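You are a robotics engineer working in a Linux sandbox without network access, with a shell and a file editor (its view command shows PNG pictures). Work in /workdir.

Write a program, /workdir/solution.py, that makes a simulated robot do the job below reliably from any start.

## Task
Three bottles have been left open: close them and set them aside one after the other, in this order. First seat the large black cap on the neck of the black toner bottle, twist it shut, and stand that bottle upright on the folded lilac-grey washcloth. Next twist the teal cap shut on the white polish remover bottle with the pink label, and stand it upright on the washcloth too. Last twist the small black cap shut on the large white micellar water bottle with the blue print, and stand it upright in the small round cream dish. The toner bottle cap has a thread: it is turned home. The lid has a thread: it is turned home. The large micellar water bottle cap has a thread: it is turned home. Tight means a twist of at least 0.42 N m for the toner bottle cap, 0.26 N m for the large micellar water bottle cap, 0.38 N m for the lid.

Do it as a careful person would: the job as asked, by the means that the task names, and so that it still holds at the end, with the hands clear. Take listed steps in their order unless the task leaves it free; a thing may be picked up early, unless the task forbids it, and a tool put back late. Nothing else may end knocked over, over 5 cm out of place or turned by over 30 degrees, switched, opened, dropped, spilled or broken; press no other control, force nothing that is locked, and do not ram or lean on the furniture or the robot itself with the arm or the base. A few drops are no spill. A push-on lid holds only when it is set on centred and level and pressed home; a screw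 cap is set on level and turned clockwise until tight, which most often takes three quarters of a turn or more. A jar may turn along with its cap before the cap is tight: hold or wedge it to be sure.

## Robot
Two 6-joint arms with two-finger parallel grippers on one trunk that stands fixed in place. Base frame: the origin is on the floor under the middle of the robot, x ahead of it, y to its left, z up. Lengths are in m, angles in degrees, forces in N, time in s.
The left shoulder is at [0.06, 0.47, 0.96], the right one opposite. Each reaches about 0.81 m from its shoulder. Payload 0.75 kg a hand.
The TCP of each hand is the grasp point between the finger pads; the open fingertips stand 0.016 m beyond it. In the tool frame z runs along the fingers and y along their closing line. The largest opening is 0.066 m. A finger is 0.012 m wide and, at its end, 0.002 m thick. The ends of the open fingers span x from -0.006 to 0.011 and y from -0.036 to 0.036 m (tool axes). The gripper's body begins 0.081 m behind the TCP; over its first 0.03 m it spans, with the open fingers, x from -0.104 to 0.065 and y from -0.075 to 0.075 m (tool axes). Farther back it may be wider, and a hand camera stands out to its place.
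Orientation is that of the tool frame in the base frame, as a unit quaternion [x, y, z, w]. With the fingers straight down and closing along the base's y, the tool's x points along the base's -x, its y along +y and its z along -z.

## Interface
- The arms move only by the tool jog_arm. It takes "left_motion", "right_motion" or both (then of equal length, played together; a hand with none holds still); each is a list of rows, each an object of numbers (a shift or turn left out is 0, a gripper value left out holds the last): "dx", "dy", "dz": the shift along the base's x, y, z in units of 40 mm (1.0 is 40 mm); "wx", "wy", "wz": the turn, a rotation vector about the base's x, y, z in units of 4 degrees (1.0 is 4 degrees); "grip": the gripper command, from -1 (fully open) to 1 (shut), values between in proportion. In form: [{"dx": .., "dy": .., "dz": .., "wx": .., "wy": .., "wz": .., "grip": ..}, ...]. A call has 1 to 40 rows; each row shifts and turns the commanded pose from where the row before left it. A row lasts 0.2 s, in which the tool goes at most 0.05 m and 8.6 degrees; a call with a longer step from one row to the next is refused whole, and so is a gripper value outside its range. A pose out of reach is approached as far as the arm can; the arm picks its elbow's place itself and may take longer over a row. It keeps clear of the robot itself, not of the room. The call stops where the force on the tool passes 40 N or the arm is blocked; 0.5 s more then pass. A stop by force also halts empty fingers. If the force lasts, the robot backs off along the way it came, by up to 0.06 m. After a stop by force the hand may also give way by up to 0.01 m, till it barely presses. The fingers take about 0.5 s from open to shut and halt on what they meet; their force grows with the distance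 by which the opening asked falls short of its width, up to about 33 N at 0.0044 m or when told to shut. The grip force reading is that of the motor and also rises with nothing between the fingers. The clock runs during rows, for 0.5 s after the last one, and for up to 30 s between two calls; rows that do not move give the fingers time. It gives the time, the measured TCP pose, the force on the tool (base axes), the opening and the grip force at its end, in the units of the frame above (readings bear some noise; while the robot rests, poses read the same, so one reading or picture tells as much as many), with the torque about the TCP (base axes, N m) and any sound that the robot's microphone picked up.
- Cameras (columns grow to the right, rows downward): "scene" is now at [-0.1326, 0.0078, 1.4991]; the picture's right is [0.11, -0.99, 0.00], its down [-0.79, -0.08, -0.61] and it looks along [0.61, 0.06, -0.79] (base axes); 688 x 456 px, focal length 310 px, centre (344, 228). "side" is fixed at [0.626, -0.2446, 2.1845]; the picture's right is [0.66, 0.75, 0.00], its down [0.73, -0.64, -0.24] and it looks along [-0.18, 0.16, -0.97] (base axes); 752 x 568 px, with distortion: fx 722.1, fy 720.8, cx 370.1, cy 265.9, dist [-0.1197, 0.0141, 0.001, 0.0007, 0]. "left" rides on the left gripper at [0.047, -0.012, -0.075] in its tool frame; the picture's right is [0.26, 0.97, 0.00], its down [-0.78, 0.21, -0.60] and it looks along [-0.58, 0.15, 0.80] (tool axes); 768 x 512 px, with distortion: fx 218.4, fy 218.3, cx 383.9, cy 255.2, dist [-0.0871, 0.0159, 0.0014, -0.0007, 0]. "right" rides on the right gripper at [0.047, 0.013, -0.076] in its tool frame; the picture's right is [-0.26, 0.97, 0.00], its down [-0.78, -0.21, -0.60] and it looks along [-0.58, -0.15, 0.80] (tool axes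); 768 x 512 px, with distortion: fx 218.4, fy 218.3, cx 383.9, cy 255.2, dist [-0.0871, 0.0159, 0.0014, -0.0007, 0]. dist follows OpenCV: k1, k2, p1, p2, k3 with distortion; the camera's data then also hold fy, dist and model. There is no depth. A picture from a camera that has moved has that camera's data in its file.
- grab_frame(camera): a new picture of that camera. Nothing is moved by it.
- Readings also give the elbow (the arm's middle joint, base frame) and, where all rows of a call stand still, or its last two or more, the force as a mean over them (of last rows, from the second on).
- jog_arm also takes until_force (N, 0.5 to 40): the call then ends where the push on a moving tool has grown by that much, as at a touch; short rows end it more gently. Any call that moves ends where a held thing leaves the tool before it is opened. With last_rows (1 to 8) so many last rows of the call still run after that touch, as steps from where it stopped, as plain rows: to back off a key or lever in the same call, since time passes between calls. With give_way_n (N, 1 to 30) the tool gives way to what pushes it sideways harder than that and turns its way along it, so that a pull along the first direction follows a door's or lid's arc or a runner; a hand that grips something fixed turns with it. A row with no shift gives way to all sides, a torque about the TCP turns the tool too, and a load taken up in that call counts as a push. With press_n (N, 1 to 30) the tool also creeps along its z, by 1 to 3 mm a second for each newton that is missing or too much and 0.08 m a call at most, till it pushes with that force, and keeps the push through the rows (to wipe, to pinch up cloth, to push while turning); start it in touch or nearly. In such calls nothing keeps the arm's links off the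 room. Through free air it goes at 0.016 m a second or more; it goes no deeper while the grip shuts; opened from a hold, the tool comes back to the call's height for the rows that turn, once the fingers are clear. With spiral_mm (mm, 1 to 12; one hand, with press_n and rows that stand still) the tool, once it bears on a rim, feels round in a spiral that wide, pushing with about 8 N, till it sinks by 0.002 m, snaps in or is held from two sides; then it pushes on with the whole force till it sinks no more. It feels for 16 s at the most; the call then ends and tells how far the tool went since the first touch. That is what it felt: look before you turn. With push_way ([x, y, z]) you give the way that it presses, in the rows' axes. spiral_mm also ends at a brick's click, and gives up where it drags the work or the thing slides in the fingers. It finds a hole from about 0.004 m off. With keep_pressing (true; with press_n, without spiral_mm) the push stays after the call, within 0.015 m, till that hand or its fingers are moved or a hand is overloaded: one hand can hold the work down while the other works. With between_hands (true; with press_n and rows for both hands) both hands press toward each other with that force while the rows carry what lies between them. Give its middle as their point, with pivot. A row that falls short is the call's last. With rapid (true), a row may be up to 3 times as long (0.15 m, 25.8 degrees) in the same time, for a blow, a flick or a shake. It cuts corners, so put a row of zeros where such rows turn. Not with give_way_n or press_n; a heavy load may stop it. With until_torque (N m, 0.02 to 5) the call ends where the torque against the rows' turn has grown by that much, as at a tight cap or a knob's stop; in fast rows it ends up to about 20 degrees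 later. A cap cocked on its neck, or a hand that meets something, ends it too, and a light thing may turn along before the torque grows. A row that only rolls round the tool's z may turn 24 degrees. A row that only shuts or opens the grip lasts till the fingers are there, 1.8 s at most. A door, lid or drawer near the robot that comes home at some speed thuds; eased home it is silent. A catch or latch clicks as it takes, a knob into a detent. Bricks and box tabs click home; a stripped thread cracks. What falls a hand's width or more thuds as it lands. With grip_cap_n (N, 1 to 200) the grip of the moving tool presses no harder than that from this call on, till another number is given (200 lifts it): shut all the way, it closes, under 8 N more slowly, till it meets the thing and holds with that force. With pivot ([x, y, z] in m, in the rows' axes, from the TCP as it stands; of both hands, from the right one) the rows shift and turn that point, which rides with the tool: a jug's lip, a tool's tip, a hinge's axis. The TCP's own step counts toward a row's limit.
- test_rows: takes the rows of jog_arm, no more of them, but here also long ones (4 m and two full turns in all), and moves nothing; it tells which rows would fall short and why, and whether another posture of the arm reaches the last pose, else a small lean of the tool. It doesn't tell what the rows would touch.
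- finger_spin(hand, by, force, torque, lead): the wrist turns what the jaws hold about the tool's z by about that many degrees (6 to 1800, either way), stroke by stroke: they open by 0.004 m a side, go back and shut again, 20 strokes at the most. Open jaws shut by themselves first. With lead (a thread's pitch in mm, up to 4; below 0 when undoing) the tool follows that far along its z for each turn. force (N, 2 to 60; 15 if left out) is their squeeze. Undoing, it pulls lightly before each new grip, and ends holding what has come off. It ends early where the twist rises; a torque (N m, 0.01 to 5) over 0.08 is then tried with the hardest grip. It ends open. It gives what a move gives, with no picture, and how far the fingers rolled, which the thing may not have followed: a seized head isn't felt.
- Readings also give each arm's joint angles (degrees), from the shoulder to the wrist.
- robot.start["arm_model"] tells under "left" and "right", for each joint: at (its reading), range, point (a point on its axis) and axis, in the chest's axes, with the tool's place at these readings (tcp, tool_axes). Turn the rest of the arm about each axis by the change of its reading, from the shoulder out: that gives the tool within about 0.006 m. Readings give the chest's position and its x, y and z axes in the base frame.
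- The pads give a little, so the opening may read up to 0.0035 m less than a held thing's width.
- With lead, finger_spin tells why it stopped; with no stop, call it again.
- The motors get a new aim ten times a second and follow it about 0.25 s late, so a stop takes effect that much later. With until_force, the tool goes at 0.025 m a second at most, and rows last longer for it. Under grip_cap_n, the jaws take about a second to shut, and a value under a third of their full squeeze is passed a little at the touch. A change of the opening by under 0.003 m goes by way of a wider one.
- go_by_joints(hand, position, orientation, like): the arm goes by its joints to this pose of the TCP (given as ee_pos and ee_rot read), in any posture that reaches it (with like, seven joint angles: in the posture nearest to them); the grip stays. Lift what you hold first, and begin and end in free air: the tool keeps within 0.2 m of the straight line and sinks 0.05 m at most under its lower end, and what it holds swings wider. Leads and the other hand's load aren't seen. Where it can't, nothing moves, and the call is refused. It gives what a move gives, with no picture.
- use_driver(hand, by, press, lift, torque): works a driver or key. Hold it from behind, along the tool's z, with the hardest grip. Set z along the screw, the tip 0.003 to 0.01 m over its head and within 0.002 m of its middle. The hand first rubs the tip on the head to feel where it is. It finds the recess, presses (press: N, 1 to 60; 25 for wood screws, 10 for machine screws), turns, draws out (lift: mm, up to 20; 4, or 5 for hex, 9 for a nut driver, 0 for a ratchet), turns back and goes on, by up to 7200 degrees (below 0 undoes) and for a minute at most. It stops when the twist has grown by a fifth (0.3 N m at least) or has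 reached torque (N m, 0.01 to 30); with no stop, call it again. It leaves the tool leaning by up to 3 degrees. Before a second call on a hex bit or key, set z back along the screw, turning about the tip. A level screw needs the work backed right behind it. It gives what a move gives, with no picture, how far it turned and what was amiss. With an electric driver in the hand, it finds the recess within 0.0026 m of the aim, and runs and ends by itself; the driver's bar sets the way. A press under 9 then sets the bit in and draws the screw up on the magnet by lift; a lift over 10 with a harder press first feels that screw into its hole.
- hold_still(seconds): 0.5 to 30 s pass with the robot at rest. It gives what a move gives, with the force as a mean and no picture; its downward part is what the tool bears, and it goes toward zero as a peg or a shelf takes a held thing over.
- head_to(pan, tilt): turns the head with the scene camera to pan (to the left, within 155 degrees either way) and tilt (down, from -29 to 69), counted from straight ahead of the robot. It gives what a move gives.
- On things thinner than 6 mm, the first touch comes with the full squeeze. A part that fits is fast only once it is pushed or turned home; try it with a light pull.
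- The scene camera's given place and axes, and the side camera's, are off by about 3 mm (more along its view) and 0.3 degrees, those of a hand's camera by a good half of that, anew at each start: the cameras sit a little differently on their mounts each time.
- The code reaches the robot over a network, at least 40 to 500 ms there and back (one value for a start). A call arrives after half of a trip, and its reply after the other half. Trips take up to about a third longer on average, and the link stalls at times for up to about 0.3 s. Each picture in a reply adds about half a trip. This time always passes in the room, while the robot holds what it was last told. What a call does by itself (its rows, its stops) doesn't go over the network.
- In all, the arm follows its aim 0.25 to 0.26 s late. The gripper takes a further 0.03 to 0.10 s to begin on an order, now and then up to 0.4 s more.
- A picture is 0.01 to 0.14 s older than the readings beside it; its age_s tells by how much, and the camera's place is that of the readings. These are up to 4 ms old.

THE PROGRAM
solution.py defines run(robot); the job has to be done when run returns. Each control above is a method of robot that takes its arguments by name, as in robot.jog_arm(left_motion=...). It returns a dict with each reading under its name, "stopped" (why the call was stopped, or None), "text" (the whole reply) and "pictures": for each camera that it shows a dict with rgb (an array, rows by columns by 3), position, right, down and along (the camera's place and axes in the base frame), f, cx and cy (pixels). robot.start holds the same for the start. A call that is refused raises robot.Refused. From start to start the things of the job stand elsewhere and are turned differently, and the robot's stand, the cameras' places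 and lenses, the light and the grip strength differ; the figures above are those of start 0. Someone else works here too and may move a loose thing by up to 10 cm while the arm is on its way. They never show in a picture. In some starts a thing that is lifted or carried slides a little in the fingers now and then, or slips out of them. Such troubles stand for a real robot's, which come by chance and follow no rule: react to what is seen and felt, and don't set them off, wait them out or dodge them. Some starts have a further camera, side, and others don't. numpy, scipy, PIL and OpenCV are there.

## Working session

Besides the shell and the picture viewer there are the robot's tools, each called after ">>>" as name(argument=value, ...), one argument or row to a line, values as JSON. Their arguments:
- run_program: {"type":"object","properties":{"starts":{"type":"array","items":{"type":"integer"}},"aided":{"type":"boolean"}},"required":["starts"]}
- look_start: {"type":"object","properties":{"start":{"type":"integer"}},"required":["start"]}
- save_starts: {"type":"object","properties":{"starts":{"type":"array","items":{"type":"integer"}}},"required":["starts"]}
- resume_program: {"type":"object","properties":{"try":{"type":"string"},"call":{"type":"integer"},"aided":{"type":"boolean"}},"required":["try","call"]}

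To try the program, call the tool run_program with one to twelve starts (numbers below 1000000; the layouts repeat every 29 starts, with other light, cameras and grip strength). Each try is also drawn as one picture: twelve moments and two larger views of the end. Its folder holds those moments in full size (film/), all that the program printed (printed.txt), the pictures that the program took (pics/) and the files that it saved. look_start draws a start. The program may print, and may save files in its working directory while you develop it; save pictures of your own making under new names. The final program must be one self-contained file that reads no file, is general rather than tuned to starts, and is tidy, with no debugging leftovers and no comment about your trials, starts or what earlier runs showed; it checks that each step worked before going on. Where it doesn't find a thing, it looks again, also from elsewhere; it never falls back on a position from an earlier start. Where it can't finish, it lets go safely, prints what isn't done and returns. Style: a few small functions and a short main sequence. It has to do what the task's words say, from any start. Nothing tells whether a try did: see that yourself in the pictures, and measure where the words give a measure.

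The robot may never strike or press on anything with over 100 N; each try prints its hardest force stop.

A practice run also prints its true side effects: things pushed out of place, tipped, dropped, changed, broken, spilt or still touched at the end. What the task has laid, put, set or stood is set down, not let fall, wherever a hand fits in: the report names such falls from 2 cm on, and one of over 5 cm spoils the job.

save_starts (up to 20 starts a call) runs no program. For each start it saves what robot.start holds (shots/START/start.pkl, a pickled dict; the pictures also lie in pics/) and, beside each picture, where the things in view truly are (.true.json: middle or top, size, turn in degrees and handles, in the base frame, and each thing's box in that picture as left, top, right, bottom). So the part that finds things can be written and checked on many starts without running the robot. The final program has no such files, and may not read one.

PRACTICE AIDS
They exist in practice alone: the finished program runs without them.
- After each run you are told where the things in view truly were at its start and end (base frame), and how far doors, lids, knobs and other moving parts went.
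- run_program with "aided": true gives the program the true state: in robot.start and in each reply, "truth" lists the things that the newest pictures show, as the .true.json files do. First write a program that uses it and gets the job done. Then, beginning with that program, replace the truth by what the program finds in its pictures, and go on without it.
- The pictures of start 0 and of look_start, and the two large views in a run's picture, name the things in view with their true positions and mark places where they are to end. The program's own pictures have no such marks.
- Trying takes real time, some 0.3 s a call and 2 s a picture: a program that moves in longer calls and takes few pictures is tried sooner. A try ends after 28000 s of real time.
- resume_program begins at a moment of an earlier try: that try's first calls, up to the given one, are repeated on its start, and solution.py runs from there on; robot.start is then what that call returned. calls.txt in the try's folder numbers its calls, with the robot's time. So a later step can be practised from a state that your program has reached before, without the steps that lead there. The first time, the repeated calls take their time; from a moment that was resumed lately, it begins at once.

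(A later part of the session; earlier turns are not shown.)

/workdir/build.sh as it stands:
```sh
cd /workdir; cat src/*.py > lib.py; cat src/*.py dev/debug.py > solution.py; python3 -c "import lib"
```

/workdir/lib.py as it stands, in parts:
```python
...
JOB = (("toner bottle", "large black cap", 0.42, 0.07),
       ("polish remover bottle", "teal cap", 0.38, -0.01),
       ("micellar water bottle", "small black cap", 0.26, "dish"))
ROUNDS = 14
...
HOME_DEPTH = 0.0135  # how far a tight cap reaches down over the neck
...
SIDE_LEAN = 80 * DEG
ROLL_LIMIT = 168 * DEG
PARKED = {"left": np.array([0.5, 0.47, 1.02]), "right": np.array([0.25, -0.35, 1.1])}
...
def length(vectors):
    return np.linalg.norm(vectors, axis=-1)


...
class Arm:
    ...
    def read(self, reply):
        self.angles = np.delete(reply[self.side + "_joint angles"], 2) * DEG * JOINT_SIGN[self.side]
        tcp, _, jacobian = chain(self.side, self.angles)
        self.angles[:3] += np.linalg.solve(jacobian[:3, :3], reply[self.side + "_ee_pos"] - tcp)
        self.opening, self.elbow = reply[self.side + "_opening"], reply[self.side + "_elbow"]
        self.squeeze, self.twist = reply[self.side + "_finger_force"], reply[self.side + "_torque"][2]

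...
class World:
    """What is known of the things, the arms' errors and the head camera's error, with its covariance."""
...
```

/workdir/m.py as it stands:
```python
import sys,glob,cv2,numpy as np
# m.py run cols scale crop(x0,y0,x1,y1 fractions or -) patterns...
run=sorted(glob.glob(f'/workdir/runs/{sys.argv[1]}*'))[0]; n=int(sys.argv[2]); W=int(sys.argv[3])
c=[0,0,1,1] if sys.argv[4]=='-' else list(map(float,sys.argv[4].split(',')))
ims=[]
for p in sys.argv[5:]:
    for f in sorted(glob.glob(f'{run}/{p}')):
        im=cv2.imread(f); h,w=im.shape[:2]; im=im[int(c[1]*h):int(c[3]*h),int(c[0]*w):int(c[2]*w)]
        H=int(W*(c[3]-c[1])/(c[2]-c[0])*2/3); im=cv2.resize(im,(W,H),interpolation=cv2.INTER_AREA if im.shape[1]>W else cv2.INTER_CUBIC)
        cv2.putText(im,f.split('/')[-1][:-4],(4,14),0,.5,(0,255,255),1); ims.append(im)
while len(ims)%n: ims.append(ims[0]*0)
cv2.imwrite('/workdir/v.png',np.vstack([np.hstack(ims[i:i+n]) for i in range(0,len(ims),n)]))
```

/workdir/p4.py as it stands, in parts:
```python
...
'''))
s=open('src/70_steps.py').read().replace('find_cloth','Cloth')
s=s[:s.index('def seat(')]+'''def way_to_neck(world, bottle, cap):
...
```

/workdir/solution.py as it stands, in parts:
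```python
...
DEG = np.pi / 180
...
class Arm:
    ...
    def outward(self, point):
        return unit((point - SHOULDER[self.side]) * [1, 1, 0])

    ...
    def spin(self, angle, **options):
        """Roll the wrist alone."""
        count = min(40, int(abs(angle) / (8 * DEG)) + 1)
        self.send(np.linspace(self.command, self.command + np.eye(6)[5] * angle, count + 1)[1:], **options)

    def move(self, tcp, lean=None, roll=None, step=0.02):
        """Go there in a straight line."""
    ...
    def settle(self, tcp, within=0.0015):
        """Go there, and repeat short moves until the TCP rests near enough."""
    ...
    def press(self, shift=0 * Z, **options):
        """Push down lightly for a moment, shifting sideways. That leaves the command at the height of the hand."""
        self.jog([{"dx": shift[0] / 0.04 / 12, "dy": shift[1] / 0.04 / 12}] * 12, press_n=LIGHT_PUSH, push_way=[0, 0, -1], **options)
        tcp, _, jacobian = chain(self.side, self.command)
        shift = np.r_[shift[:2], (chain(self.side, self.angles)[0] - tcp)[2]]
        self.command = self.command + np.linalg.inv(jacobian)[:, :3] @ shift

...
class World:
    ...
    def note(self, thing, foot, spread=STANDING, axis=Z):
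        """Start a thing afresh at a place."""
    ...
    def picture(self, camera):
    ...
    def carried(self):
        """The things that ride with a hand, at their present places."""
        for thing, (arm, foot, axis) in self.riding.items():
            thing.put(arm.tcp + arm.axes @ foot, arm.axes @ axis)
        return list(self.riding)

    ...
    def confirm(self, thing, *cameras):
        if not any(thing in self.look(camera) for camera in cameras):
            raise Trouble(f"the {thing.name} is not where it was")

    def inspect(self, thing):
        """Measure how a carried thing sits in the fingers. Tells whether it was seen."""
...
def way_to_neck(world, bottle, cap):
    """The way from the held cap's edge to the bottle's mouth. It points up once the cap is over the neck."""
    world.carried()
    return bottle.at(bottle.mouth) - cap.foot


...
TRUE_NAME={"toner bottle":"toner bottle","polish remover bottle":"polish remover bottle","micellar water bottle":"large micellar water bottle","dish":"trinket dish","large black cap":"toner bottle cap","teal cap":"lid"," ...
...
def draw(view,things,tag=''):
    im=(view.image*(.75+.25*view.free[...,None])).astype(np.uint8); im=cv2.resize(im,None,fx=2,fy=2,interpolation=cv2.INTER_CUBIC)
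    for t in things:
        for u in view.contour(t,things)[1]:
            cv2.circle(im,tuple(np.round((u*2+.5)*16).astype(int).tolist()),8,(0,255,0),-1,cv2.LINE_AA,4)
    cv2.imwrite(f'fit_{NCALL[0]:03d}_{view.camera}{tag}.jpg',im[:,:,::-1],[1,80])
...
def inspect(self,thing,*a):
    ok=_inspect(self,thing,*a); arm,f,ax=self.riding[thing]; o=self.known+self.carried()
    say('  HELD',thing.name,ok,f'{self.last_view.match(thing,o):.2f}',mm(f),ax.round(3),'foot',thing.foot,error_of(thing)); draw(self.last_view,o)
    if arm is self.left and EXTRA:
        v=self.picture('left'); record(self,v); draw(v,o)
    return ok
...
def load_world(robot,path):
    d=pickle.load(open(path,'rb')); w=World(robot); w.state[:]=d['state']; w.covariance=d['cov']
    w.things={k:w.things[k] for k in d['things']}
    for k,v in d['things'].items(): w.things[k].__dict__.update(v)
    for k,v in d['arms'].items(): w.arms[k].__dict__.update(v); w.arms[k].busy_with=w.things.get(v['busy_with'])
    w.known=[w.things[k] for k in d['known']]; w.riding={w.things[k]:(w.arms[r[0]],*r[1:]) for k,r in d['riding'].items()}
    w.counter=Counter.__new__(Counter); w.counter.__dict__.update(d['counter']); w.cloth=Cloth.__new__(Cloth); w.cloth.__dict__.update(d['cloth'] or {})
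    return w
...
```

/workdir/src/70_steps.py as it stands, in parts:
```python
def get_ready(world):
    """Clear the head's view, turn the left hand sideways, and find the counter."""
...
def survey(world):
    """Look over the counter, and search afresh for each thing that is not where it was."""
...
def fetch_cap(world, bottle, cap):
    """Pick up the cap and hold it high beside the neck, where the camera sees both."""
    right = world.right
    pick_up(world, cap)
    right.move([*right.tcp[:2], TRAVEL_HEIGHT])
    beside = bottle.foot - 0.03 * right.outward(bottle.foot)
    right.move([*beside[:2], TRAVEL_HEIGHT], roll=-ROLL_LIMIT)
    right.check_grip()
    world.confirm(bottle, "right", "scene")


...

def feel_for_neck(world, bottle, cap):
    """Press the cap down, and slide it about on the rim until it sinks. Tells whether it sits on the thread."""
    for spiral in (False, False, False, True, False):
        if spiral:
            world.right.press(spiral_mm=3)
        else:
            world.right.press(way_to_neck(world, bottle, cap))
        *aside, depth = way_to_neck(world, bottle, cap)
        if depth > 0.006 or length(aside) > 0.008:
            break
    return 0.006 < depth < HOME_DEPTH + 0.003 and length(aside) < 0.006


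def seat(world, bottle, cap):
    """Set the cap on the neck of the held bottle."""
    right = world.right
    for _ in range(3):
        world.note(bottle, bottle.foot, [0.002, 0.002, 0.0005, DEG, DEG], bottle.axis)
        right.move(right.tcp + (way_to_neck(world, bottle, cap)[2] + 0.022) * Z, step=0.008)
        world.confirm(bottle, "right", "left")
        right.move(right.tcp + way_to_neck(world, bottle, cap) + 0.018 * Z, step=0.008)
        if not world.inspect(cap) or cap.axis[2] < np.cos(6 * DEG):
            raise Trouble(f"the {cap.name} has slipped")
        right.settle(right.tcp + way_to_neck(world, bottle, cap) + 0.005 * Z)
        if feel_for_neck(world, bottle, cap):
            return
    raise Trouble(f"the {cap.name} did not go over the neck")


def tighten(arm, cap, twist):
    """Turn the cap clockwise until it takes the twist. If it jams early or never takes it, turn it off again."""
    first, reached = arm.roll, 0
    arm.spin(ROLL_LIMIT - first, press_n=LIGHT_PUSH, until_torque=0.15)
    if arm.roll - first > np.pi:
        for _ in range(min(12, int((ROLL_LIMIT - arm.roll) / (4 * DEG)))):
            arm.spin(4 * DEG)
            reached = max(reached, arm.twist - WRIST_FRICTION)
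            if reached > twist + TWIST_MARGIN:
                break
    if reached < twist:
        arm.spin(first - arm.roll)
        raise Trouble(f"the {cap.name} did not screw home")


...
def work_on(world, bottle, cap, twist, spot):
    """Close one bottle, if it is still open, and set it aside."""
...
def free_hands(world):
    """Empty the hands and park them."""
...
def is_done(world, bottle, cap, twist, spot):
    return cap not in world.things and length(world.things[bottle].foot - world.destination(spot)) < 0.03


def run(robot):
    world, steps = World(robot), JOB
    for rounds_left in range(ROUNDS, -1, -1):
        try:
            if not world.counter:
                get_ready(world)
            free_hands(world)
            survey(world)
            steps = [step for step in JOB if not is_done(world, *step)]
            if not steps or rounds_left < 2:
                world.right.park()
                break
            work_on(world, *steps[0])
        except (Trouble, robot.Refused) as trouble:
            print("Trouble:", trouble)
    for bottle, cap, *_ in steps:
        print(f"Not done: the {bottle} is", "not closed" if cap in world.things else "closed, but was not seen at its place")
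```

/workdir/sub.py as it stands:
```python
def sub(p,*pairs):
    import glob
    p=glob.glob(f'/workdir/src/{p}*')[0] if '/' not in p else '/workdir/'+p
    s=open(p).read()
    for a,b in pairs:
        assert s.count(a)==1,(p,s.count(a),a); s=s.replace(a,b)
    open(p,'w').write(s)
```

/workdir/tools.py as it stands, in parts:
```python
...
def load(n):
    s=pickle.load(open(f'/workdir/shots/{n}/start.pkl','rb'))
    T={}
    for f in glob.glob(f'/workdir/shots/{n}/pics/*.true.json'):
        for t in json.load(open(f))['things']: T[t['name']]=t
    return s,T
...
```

```bash
cd /workdir && grep -B3 -A2 '>> tighten.*large' runs/023_start4/log.txt | grep -v '<< feel\|>> tigh' | sed 's/  */ /g; s/\[ /[/g; s/, / /g; s/0\././g' | cut -c1-200; python3 - <<'E'
import json,glob
print(json.load(open(glob.glob('shots/4/pics/*scene*.true.json')[0])))
E
```

```text
#118 187s R12 press_n=4 push_way=[0 0 -1] p [.3253 -.1725 .9979] F [1.6 11.4 11.5] T [-.42 .34 .02] o .0372 33.1 q [-.4 78.6 -168.7]
<< seat #118 | ton [.3354 -.1783 .82 ] err[3.4 -3.4 -1. ] yaw 53 tilt 1 z[.82 .977] | lar [.3292 -.1755 .9653] err[2.9 -1.7 -.8] yaw -8 tilt 2 z[.966 1.007]
#119 202s R40 press_n=4 until_torque=.15 p [.3266 -.1731 .9852] F [2.4 1.4 15.6] T [-.38 .43 .04] o .0372 32.5 q [-.8 74.5 167.8]
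#120 210s R40 p [.327 -.1734 .985] F [-.6 -2.8 13.4] T [.01 -.05 -.13] o .0372 33.2 q [-.6 73.6 -167.5]
--
>> feel_for_neck #213 toner bottle large black cap
#214 367s R12 press_n=4 push_way=[0 0 -1] p [.3167 -.1702 .9917] F [11.4 12.7 6.9] T [-.29 .26 .0] o .0372 32.7 q [-.3 77.8 -169.0]
#215 378s R40 press_n=4 until_torque=.15 p [.3195 -.1723 .9868] F [-.7 .0 2.7] T [-.07 -.08 -.06] o .0372 32.7 q [-1.2 74.4 105.4] stopped in row 34 (right hand): the torque grew by the amount asked; 
#216 379s R1 p [.3196 -.1722 .987] F [-.7 -1.6 -.2] T [.13 -.17 .05] o .0372 32.9 q [-1.2 74.4 108.4]
--
>> feel_for_neck #323 toner bottle large black cap
#324 553s R12 press_n=4 push_way=[0 0 -1] p [.3194 -.1794 .9927] F [8.4 7.9 5.3] T [-.23 .36 .02] o .0372 32.7 q [-.8 77.1 -169.0]
#325 567s R40 press_n=4 until_torque=.15 p [.3196 -.1781 .985] F [-2.6 -4.7 5.1] T [.45 -.32 .12] o .0372 33.0 q [-1.2 73.5 167.7]
#326 575s R40 p [.3195 -.1792 .9853] F [-2.1 -2.9 5.6] T [.25 -.12 -.07] o .0372 33.2 q [-.8 73.7 -168.1]
--
>> feel_for_neck #427 toner bottle large black cap
#428 740s R12 press_n=4 push_way=[0 0 -1] p [.3212 -.1743 .9967] F [8.2 1.2 11.6] T [-.44 .38 -.02] o .0372 32.6 q [-.6 77.7 -169.3]
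#429 754s R40 press_n=4 until_torque=.15 p [.3212 -.1761 .9878] F [-.8 -.3 17.0] T [-.62 .42 .17] o .0372 32.8 q [-1.1 74.8 167.6]
#430 762s R40 p [.3216 -.1757 .9877] F [-8.3 -9.1 6.7] T [.38 -.17 -.12] o .0372 32.5 q [-.5 74.5 -167.8]
--
>> feel_for_neck #528 toner bottle large black cap
#529 950s R12 press_n=4 push_way=[0 0 -1] p [.3232 -.1817 .998] F [8.9 8.8 5.8] T [-.27 .38 .02] o .0372 33.4 q [-.7 78.8 -164.5]
#530 966s R40 press_n=4 until_torque=.15 p [.3244 -.1811 .9914] F [2.1 3.1 17.0] T [-.28 .42 .11] o .0372 32.9 q [-1.1 74.6 167.9]
#531 974s R40 p [.3252 -.1819 .9913] F [-7.7 -8.6 7.8] T [.47 -.28 -.14] o .0372 33.2 q [-.5 74.3 -163.5]
--
>> feel_for_neck #629 toner bottle large black cap
#630 1136s R12 press_n=4 push_way=[0 0 -1] p [.3231 -.1846 .9946] F [11.2 12.8 8.7] T [-.21 .2 .01] o .0372 33.0 q [-.3 77.0 -168.0]
#631 1150s R40 press_n=4 until_torque=.15 p [.3219 -.1839 .9866] F [-4.3 -.2 8.1] T [.26 -.26 .13] o .0372 33.2 q [-.6 73.5 167.1]
#632 1159s R40 p [.3219 -.184 .9865] F [-6.9 -7.2 4.8] T [.59 -.23 -.13] o .0372 33.3 q [.0 73.3 -166.4]
--
>> feel_for_neck #749 toner bottle large black cap
#750 1340s R12 press_n=4 push_way=[0 0 -1] p [.33 -.1753 1.0077] F [9.8 1.8 9.6] T [-.31 .47 .05] o .0372 33.1 q [-.4 8.5 -168.8]
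#751 1348s R40 press_n=4 until_torque=.15 p [.3294 -.1768 1.0027] F [-1.3 -.5 .2] T [-.19 -.13 -.36] o .0372 33.1 q [-.8 78.1 81.1] stopped in row 31 (right hand): the torque grew by the amount asked;
#752 1348s R1 p [.3292 -.1767 1.0028] F [3.9 3.0 4.6] T [-.12 .38 .4] o .0372 33.2 q [-1.0 78.1 82.0]
{'time_s': 0.0, 'things': [{'name': 'toner bottle', 'centre': [0.317, -0.163, 0.898], 'size': [0.044, 0.044, 0.156], 'yaw': 54.0, 'tilt': 0, 'foot_top_z': [0.82, 0.976], 'box': [365, 198, 387, 249]}, {'name': 'washcloth', 'centre': [0.554, 0.141, 0.825], 'corners': [[0.705, 0.178, 0.823], [0.618, 0.286, 0.823], [0.403, 0.107, 0.823], [0.489, -0.001, 0.823]], 'top_z': 0.832, 'own_corners': [[0.618, 0.286, 0.823], [0.403, 0.107, 0.823], [0.405, 0.1, 0.829], [0.62, 0.28, 0.829]], 'lies_open': 0.53, 'box': [201, 157, 305, 231]}, {'name': 'polish remover bottle', 'centre': [0.461, -0.198, 0.886], 'size': [0.048, 0.048, 0.133], 'yaw': 0.0, 'tilt': 0, 'foot_top_z': [0.82, 0.953], 'box': [366, 162, 386, 203]}, {'name': 'large micellar water bottle', 'centre': [0.501, -0.285, 0.887], 'size': [0.054, 0.054, 0.134], 'yaw': -134.0, 'tilt': 0, 'foot_top_z': [0.82, 0.954], 'box': [391, 149, 415, 191]}, {'name': 'trinket dish', 'centre': [0.388, -0.001, 0.837], 'size': [0.086, 0.086, 0.033], 'yaw': 81.0, 'tilt': 0, 'foot_top_z': [0.82, 0.853], 'box': [289, 208, 323, 240]}, {'name': 'lid', 'centre': [0.311, -0.071, 0.829], 'size': [0.028, 0.028, 0.018], 'yaw': -135.0, 'tilt': 0, 'foot_top_z': [0.82, 0.838], 'box': [332, 241, 343, 254]}, {'name': 'toner bottle cap', 'centre': [0.269, -0.113, 0.84], 'size': [0.04, 0.04, 0.04], 'yaw': -135.0, 'tilt': 0, 'foot_top_z': [0.82, 0.86], 'box': [350, 245, 367, 268]}, {'name': 'large micellar water bottle cap', 'centre': [0.361, -0.106, 0.829], 'size':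 [0.026, 0.026, 0.018], 'yaw': -135.0, 'tilt': 0, 'foot_top_z': [0.82, 0.838], 'box': [343, 224, 353, 235]}, {'name': 'door knob', 'centre': [0.534, -0.626, 0.977], 'handles': [[0.488, -0.58, 0.977]], 'moves': 'turns', 'axis': [0.71, -0.71, 0.0], 'pivot': [0.534, -0.626, 0.977], 'now': -0.0, 'shut_open': [0.0, 50.0], 'box': [508, 111, 539, 142]}]}
```

```bash
cd /workdir && ls runs/023_start4/world_* | head -5 | tr '\n' ' '; grep '>> seat' runs/023_start4/log.txt runs/023_start8/log.txt | head -20; sed -n '68,74p' runs/023_start4/calls.txt | cut -c1-150
cat > dev/exp_big.py <<'E'

def _run(robot):
    w=load_world(robot,'/workdir/runs/023_start4/world_069.pkl'); R=w.right; b=w.things['toner bottle']; c=w.things['large black cap']; r=R.outward(b.foot); t=np.cross(Z,r)
    def st(tag):
        d=-way_to_neck(w,b,c)*1e3; T=TRUTH[TRUE_NAME[c.name]]; B=TRUTH[TRUE_NAME[b.name]]; e=(np.array(T['centre'])-B['centre'])*1e3
        return f"{tag}({d@r:.1f} {d@t:.1f} {-d[2]:.0f}|{e@r:.0f} {e@t:.0f} {1e3*(B['foot_top_z'][1]-T['foot_top_z'][0]):.0f} {T['tilt']}{B['tilt']})"
    R.move(R.tcp + (way_to_neck(w,b,c)[2] + 0.022) * Z, step=0.008); w.note(b,b.foot,[0.002, 0.002, 0.0005, DEG, DEG],b.axis); w.confirm(b,'right','left')
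    R.move(R.tcp + way_to_neck(w,b,c) + 0.018 * Z, step=0.008); w.inspect(c)
    for i,e in enumerate([(0,0),(2,0),(-2,0),(4,0),(0,2),(0,-2),(0,0),(2,2),(2,-2),(6,0),(1,4),(1,-4),(-4,0),(0,0)]):
        R.settle(R.tcp+way_to_neck(w,b,c)+.005*Z+(e[0]*r+e[1]*t)/1e3); out=[st('a')]
        if i<3: v=w.picture('left'); draw(v,w.known+w.carried())
        for _ in range(3): R.press(); out.append(st('p'))
        R.spin(40*DEG,press_n=4); out.append(st('s')); R.spin(-40*DEG)
        R.move(R.tcp+(way_to_neck(w,b,c)[2]+.018)*Z,step=.008); out.append(st('u'))
        print(e,*out)
E
cat dev/exp_big.py >> solution.py
```

```text
runs/023_start4/world_005.pkl runs/023_start4/world_014.pkl runs/023_start4/world_069.pkl runs/023_start4/world_1017.pkl runs/023_start4/world_1091.pkl runs/023_start4/log.txt:>> seat #69 toner bottle large black cap
runs/023_start4/log.txt:>> seat #112 toner bottle large black cap
runs/023_start4/log.txt:>> seat #174 toner bottle large black cap
runs/023_start4/log.txt:>> seat #278 toner bottle large black cap
runs/023_start4/log.txt:>> seat #383 toner bottle large black cap
runs/023_start4/log.txt:>> seat #484 toner bottle large black cap
runs/023_start4/log.txt:>> seat #587 toner bottle large black cap
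runs/023_start4/log.txt:>> seat #692 toner bottle large black cap
runs/023_start4/log.txt:>> seat #852 polish remover bottle teal cap
runs/023_start4/log.txt:>> seat #1017 micellar water bottle small black cap
runs/023_start8/log.txt:>> seat #41 toner bottle large black cap
runs/023_start8/log.txt:>> seat #203 polish remover bottle teal cap
runs/023_start8/log.txt:>> seat #363 micellar water bottle small black cap
runs/023_start8/log.txt:>> seat #428 micellar water bottle small black cap
68 116.1 s jog_arm
69 117.3 s jog_arm
70 118.3 s jog_arm
71 118.5 s grab_frame
72 120.5 s jog_arm
73 120.6 s grab_frame
74 122.3 s jog_arm
```

>>> resume_program(
  try="023_start4",
  call=69,
  aided=true,
)

```text
start 4: the program ran to its end; ended at 372 s after 147 calls; force stops 0; side effects: toner is still touched; toner/cap is still touched; picture: runs/024_start4/film.png
truly, at the start (base frame, m): toner bottle middle [0.317, -0.163, 0.898], turned 54.0 degrees; washcloth middle [0.554, 0.141, 0.825], its own corners [[0.618, 0.286, 0.823], [0.403, 0.107, 0.823], [0.405, 0.1, 0.829], [0.62, 0.28, 0.829]], 53% lying open; polish remover bottle middle [0.461, -0.198, 0.886], turned 0.0 degrees; large micellar water bottle middle [0.501, -0.285, 0.887], turned -134.0 degrees; trinket dish middle [0.388, -0.001, 0.837], turned 81.0 degrees; lid middle [0.311, -0.071, 0.829], turned -135.0 degrees; toner bottle cap middle [0.269, -0.113, 0.84], turned -135.0 degrees; large micellar water bottle cap middle [0.361, -0.106, 0.829], turned -135.0 degrees; door knob middle [0.534, -0.626, 0.977], turned to -0.0 degrees (shut 0.0, open 50.0)
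truly, at the end (base frame, m): toner bottle middle [0.325, -0.17, 0.926], turned 57.0 degrees; washcloth middle [0.554, 0.141, 0.825], its own corners [[0.618, 0.286, 0.823], [0.403, 0.107, 0.823], [0.405, 0.1, 0.829], [0.62, 0.28, 0.829]], 53% lying open; polish remover bottle middle [0.461, -0.198, 0.886], turned 0.0 degrees; large micellar water bottle middle [0.501, -0.285, 0.887], turned -134.0 degrees; trinket dish middle [0.388, -0.001, 0.837], turned 81.0 degrees; toner bottle cap middle [0.327, -0.174, 1.013], turned -22.0 degrees; large micellar water bottle cap middle [0.361, -0.106, 0.829], turned -135.0 degrees; lid middle [0.311, -0.071, 0.829], turned -135.0 degrees
truly, parts that move: door knob turns from 0 (shut) to 50 (open) degrees: -0 at the start, -0 to -0 on the way, -0 at the end; cold tap turns from 0 (shut) to 120 (open) degrees: 0 at the start, 0 to 0 on the way, 0 at the end; hot tap turns from 0 (shut) to 120 (open) degrees: 0 at the start, 0 to 0 on the way, 0 at the end
(0, 0) a(0.2 -1.2 -4|-0 -1 -3 01) p(-0.5 0.0 11|-1 -1 12 11) p(-0.4 0.1 11|-1 -1 12 11) p(-0.4 0.1 11|-1 -1 12 11) s(-0.2 -1.7 11|-1 -1 12 11) u(-1.6 0.2 -15|1 1 11 11)
(2, 0) a(2.7 -0.6 -7|0 0 11 00) p(3.5 0.2 1|-1 -1 11 00) p(3.8 0.6 4|-1 0 11 11) p(4.1 0.6 6|0 0 11 11) s(4.5 -0.4 8|-1 -1 12 11) u(1.5 1.3 -5|2 1 12 11)
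(-2, 0) a(-0.2 0.7 -6|1 -1 11 00) p(-0.3 1.0 3|-1 -1 12 22) p(-0.4 1.4 7|-2 -2 12 22) p(0.1 1.7 9|-2 -2 12 22) s(-0.3 -0.0 10|-4 -2 14 22) u(-3.7 1.6 -17|1 -0 11 00)
(4, 0) a(5.7 2.8 -4|-0 -1 12 11) p(4.6 3.5 4|-1 -1 12 11) p(4.9 3.6 7|-1 -2 12 12) p(5.3 3.7 9|-1 -2 13 12) s(5.2 1.7 10|-1 -3 13 22) u(2.6 2.9 -14|1 -0 12 11)
(0, 2) a(0.8 3.3 -5|-1 -2 12 11) p(1.8 3.5 1|-1 -2 12 11) p(2.2 3.9 3|-1 -2 12 12) p(2.4 4.1 5|-1 -2 12 12) s(2.3 2.7 9|-1 -3 13 22) u(-1.5 4.8 -6|1 -1 11 11)
(0, -2) a(1.9 1.3 -5|-1 -3 13 22) p(1.9 0.6 1|-1 -4 13 33) p(1.9 0.7 3|-2 -5 14 33) p(2.2 0.6 4|-2 -5 14 34) s(1.9 -3.4 10|-1 -9 16 66) u(0.8 -4.0 -5|-1 -8 16 55)
(0, 0) a(0.0 -3.3 -5|-2 -8 15 55) p(3.5 -3.0 2|-2 -8 16 56) p(3.9 -2.7 5|-3 -8 16 56) p(4.1 -2.2 6|-3 -8 17 56) s(4.0 -4.8 10|-3 -10 17 66) u(3.1 -3.1 -7|-0 -7 15 55)
(2, 2) a(1.8 1.0 -4|-0 -4 14 33) p(3.9 2.0 3|-1 -4 13 33) p(4.1 2.3 6|-1 -4 14 33) p(4.4 2.9 8|-1 -5 13 33) s(4.6 1.5 10|-0 -4 14 33) u(2.7 5.1 -14|1 -0 12 11)
(2, -2) a(3.0 3.3 -6|-0 -1 12 11) p(3.5 2.9 1|-1 -2 13 22) p(3.2 3.1 4|-1 -2 13 22) p(3.9 3.0 5|-1 -4 13 22) s(3.2 0.9 8|-1 -4 13 33) u(3.8 0.3 -8|1 -3 13 22)
(6, 0) a(5.0 -0.2 -4|-0 -4 14 33) p(4.5 0.6 0|1 -5 14 33) p(4.8 0.9 3|-0 -6 13 33) p(4.7 1.2 6|-1 -5 14 33) s(4.2 -0.6 9|-2 -6 15 44) u(2.8 0.7 -6|-0 -4 13 23)
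(1, 4) a(1.4 2.0 -4|-1 -4 13 22) p(5.1 1.8 1|-1 -4 13 22) p(5.5 2.1 4|-1 -4 13 22) p(5.7 2.4 6|-1 -4 13 22) s(5.2 0.7 9|-2 -3 13 33) u(4.5 1.5 -12|1 -2 13 22)
(1, -4) a(2.6 1.2 -5|-1 -5 14 33) p(4.5 0.1 -0|-1 -5 14 33) p(4.6 0.1 1|-1 -5 14 33) p(5.0 0.1 3|-1 -5 14 34) s(3.8 -3.2 8|-2 -8 16 56) u(3.8 -3.4 -6|-0 -7 15 55)
(-4, 0) a(-2.9 -0.8 -6|-2 -6 16 55) p(-3.4 -0.3 0|-3 -7 16 56) p(-3.2 0.0 4|-4 -8 17 66) p(-3.0 0.4 7|-3 -8 17 66) s(-4.3 -4.1 8|-5 -12 19 88) u(-5.2 -2.2 -12|-2 -8 17 66)
(0, 0) a(1.0 -2.8 -4|-3 -8 17 66) p(0.2 -1.5 5|-3 -8 17 66) p(1.5 3.9 9|-3 -10 18 77) p(1.5 3.9 9|-3 -10 18 77) s(1.1 1.8 9|-4 -9 18 77) u(-1.1 6.7 -18|-1 -4 14 33)
```

```bash
cd /workdir && python3 - <<'E'
from sub import sub
sub('dev/exp_big.py',("        R.settle(R.tcp+way_to_neck(w,b,c)+.005*Z","        R.move(R.tcp,roll=-145*DEG); w.inspect(c)\n        R.settle(R.tcp+way_to_neck(w,b,c)+.005*Z"),("R.spin(-40*DEG)","R.spin(-168*DEG-R.roll)"))
E
sh build.sh; cat dev/exp_big.py >> solution.py; ls runs/024_start4/*left*; python3 m.py 024_start4 1 1200 - 'fit_*left.jpg' ; python3 -c "
import cv2,glob
f=sorted(glob.glob('runs/024_start4/fit_*left.jpg'))[0]; g=sorted(glob.glob('runs/024_start4/fit_*right.jpg'))[1]
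import numpy as np
cv2.imwrite('v.png',np.hstack([cv2.imread(f)[:800,400:1200],cv2.imread(g)[200:1000,400:1200]]))"
```

```text
runs/024_start4/fit_007_left.jpg
runs/024_start4/fit_016_left.jpg
runs/024_start4/fit_025_left.jpg
```

View /workdir/v.png

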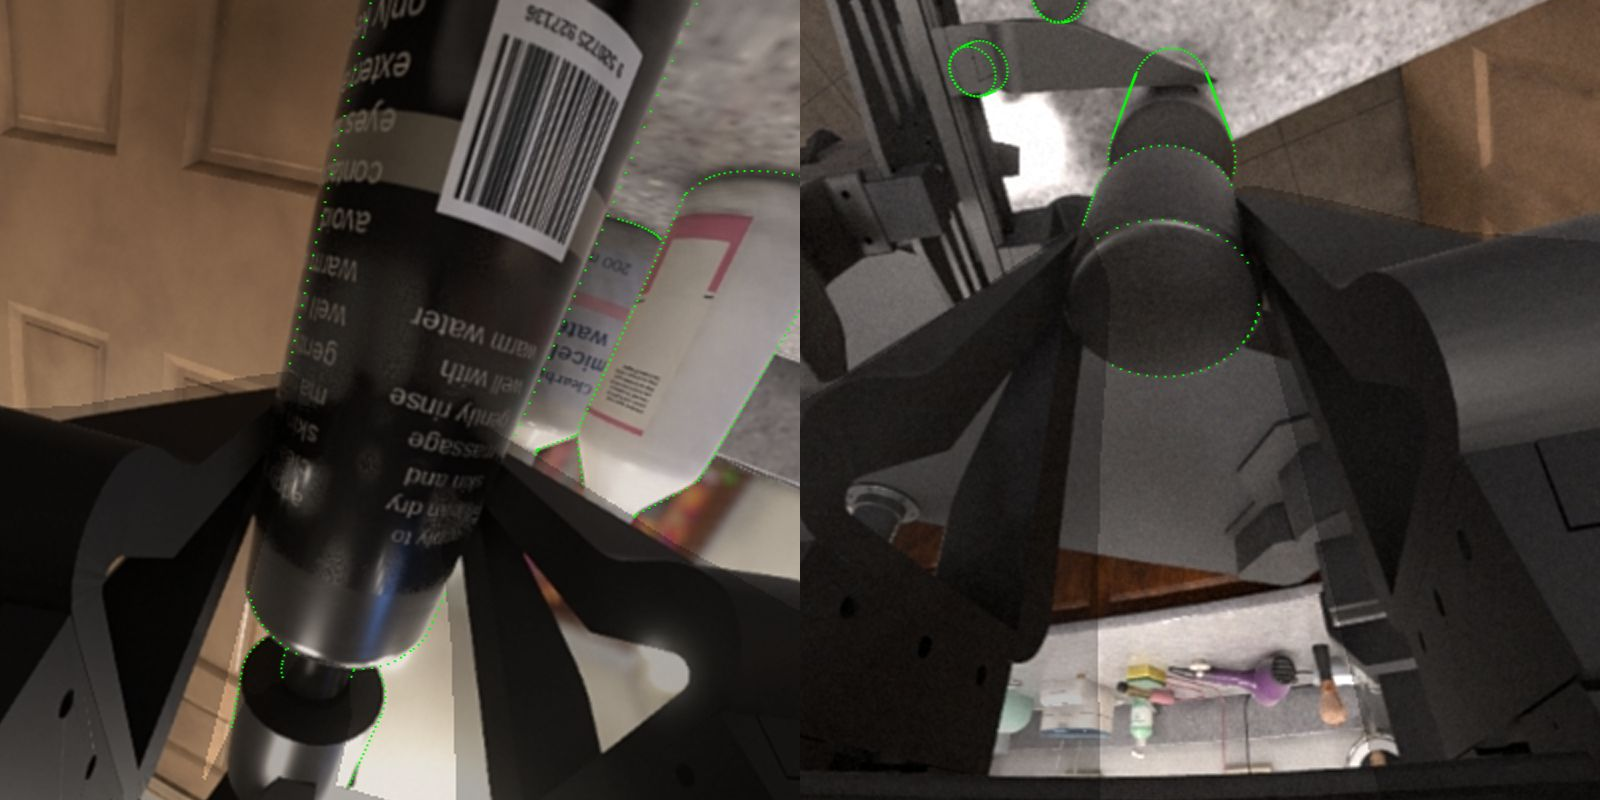

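>>> resume_program(
  try="023_start4",
  call=69,
  aided=true,
)

```text
start 4: the program ran to its end; ended at 391 s after 147 calls; force stops 0; side effects: toner is still touched; toner/cap is still touched; picture: runs/025_start4/film.png
truly, at the start (base frame, m): toner bottle middle [0.317, -0.163, 0.898], turned 54.0 degrees; washcloth middle [0.554, 0.141, 0.825], its own corners [[0.618, 0.286, 0.823], [0.403, 0.107, 0.823], [0.405, 0.1, 0.829], [0.62, 0.28, 0.829]], 53% lying open; polish remover bottle middle [0.461, -0.198, 0.886], turned 0.0 degrees; large micellar water bottle middle [0.501, -0.285, 0.887], turned -134.0 degrees; trinket dish middle [0.388, -0.001, 0.837], turned 81.0 degrees; lid middle [0.311, -0.071, 0.829], turned -135.0 degrees; toner bottle cap middle [0.269, -0.113, 0.84], turned -135.0 degrees; large micellar water bottle cap middle [0.361, -0.106, 0.829], turned -135.0 degrees; door knob middle [0.534, -0.626, 0.977], turned to -0.0 degrees (shut 0.0, open 50.0)
truly, at the end (base frame, m): toner bottle middle [0.331, -0.177, 0.898], turned 54.0 degrees; washcloth middle [0.554, 0.141, 0.825], its own corners [[0.618, 0.286, 0.823], [0.403, 0.107, 0.823], [0.405, 0.1, 0.829], [0.62, 0.28, 0.829]], 53% lying open; polish remover bottle middle [0.461, -0.198, 0.886], turned 0.0 degrees; large micellar water bottle middle [0.501, -0.285, 0.887], turned -134.0 degrees; trinket dish middle [0.388, -0.001, 0.837], turned 81.0 degrees; toner bottle cap middle [0.333, -0.177, 1.019], turned -12.0 degrees; large micellar water bottle cap middle [0.361, -0.106, 0.829], turned -135.0 degrees; lid middle [0.311, -0.071, 0.829], turned -135.0 degrees
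truly, parts that move: door knob turns from 0 (shut) to 50 (open) degrees: -0 at the start, -0 to -0 on the way, -0 at the end
(0, 0) a(0.4 -0.3 -7|-1 1 -6 01) p(-0.2 -0.7 10|-1 0 12 11) p(-0.1 -0.7 10|-1 0 12 11) p(0.0 -0.7 10|-1 0 12 11) s(-0.4 -2.3 11|-2 -1 12 11) u(-0.7 -1.2 -19|-1 -2 -18 11)
(2, 0) a(2.0 -0.0 -4|2 -1 -2 11) p(2.8 -0.2 14|3 -0 16 01) p(1.5 -0.8 22|0 0 22 01) p(1.4 -0.9 22|-1 -1 22 01) s(1.5 -2.6 22|-0 -1 23 11) u(2.3 0.2 -25|3 1 -16 00)
(-2, 0) a(-2.3 0.6 -3|-2 2 5 00) p(-2.1 0.5 7|-2 1 11 01) p(-1.5 0.7 9|-1 0 11 01) p(-1.6 0.7 10|-1 0 12 01) s(-1.4 -0.3 11|-1 -1 11 10) u(-5.1 1.2 -15|-3 0 -14 01)
(4, 0) a(3.0 -0.4 -4|5 -1 0 21) p(3.8 -0.8 15|2 1 20 31) p(2.6 -1.2 20|-1 0 24 30) p(2.8 -1.2 20|-1 0 24 30) s(2.8 -2.1 20|-1 1 24 30) u(5.5 -2.6 -20|4 -1 -17 30)
(0, 2) a(0.8 2.0 -5|-1 4 -1 20) p(1.5 2.8 9|-1 4 11 20) p(1.7 2.8 9|-1 4 11 20) p(1.9 2.8 9|0 4 11 20) s(1.1 -1.4 10|0 1 11 00) u(-0.6 1.7 -19|-1 1 -16 11)
(0, -2) a(0.9 -2.1 -5|1 -3 -4 01) p(1.6 -1.4 20|1 -1 22 01) p(1.4 -0.3 22|0 0 22 00) p(1.7 -0.3 22|0 0 23 00) s(1.5 -1.8 22|1 1 22 00) u(2.0 0.0 -18|1 1 -11 10)
(0, 0) a(0.4 -0.0 -5|1 1 0 00) p(1.0 -0.1 9|0 0 11 00) p(1.0 -0.1 11|-1 -1 11 00) p(1.1 0.3 11|-1 -1 11 00) s(1.1 -0.8 12|-1 -1 11 00) u(-0.8 1.2 -20|-1 1 -20 00)
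(2, 2) a(1.5 1.4 -3|1 1 -2 00) p(2.6 0.8 20|2 1 20 00) p(2.5 0.1 23|1 -1 22 00) p(3.1 -0.1 23|0 0 23 00) s(3.1 -1.8 23|0 0 22 00) u(2.7 0.7 -19|1 -0 -15 11)
(2, -2) a(2.0 -2.0 -5|1 -1 -1 10) p(1.8 -1.3 10|-0 -1 11 11) p(1.8 -1.1 11|-0 -1 12 11) p(1.7 -1.2 11|-0 -1 12 11) s(1.1 -2.8 12|-1 -2 12 11) u(3.0 -1.0 -23|2 -2 -22 21)
(6, 0) a(7.7 -0.1 -6|7 -2 -5 21) p(7.3 -0.6 18|6 -0 20 21) p(6.0 -1.2 21|3 -1 23 21) p(5.7 -2.0 23|3 -1 24 31) s(5.8 -3.9 23|2 -2 25 31) u(5.6 -0.7 -22|6 -2 -20 31)
(1, 4) a(0.6 4.2 -4|1 3 -2 31) p(2.6 4.2 14|2 3 16 21) p(1.9 0.4 22|1 -1 24 21) p(1.9 0.0 23|1 -1 24 21) s(2.2 -1.9 22|1 -2 24 21) u(3.3 0.6 -24|4 1 -15 21)
(1, -4) a(0.8 -4.4 -5|3 -4 3 21) p(0.8 -0.9 16|1 -1 22 11) p(1.4 -0.2 21|1 -2 23 11) p(1.6 0.0 22|1 -2 24 11) s(1.4 -1.9 23|1 -2 24 21) u(2.9 0.1 -20|4 1 -12 21)
(-4, 0) a(-2.6 -0.4 -5|-1 0 3 11) p(-2.0 -0.4 8|-1 -1 12 11) p(-1.7 -0.3 10|-1 -3 12 11) p(-1.7 -0.3 10|-1 -3 12 11) s(-0.7 -0.7 11|1 -2 12 11) u(-0.2 0.6 -13|2 -2 -11 21)
(0, 0) a(0.7 -0.7 -5|2 -2 -3 21) p(0.1 -0.5 10|1 -2 12 11) p(-0.1 -0.5 10|1 -2 12 21) p(-0.1 -0.5 10|1 -2 12 21) s(0.2 -2.2 11|-1 -4 12 22) u(0.1 0.9 -22|1 -1 -20 21)
```

```bash
cd /workdir && python3 - <<'E'
from sub import sub
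s=open('src/70_steps.py').read()
a=s.index('def feel_for_neck'); b=s.index('def seat(')
s=s[:a]+'''def feel_for_neck(world, bottle, cap):
    """Press the cap down; if it stays on the rim, slide it about until it sinks. Tells whether it sits on the thread."""
    for _ in range(2):
        world.right.press(way_to_neck(world, bottle, cap))
    if way_to_neck(world, bottle, cap)[2] < 0.004:
        world.right.press(spiral_mm=4.5)
    world.right.press()
    *aside, depth = way_to_neck(world, bottle, cap)
    return 0.006 < depth < HOME_DEPTH + 0.002 and length(aside) < 0.007


'''+s[b:]
a=s.index('def run(')
s=s[:a]+'''def next_round(world, steps):
    """Take stock, leave in steps what is still to do, and do the first of them."""
    if not world.counter:
        get_ready(world)
    free_hands(world)
    survey(world)
    steps[:] = [step for step in JOB if not is_done(world, *step)]
    if steps:
        work_on(world, *steps[0])


def attempt(action, world, *more):
    try:
        action(world, *more)
    except (Trouble, world.robot.Refused) as trouble:
        print("Trouble:", trouble)


def run(robot):
    world, steps = World(robot), list(JOB)
    for _ in range(ROUNDS):
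        if steps:
            attempt(next_round, world, steps)
    attempt(free_hands, world)
    for bottle, cap, *_ in steps:
        print(f"Not done: the {bottle} is", "not closed" if cap in world.things else "closed, but was not seen at its place")
'''
open('src/70_steps.py','w').write(s)
sub('70',("roll=-ROLL_LIMIT)","roll=FIRST_ROLL)"),("arm.spin(first - arm.roll)","arm.spin(-ROLL_LIMIT - arm.roll)"),("    for _ in range(3):\n        world.note","    for _ in range(4):\n        world.note"))
sub('10',("ROLL_LIMIT = 168 * DEG","FIRST_ROLL, ROLL_LIMIT = -148 * DEG, 168 * DEG"))
E
sh build.sh
```

```text
(no output)
```

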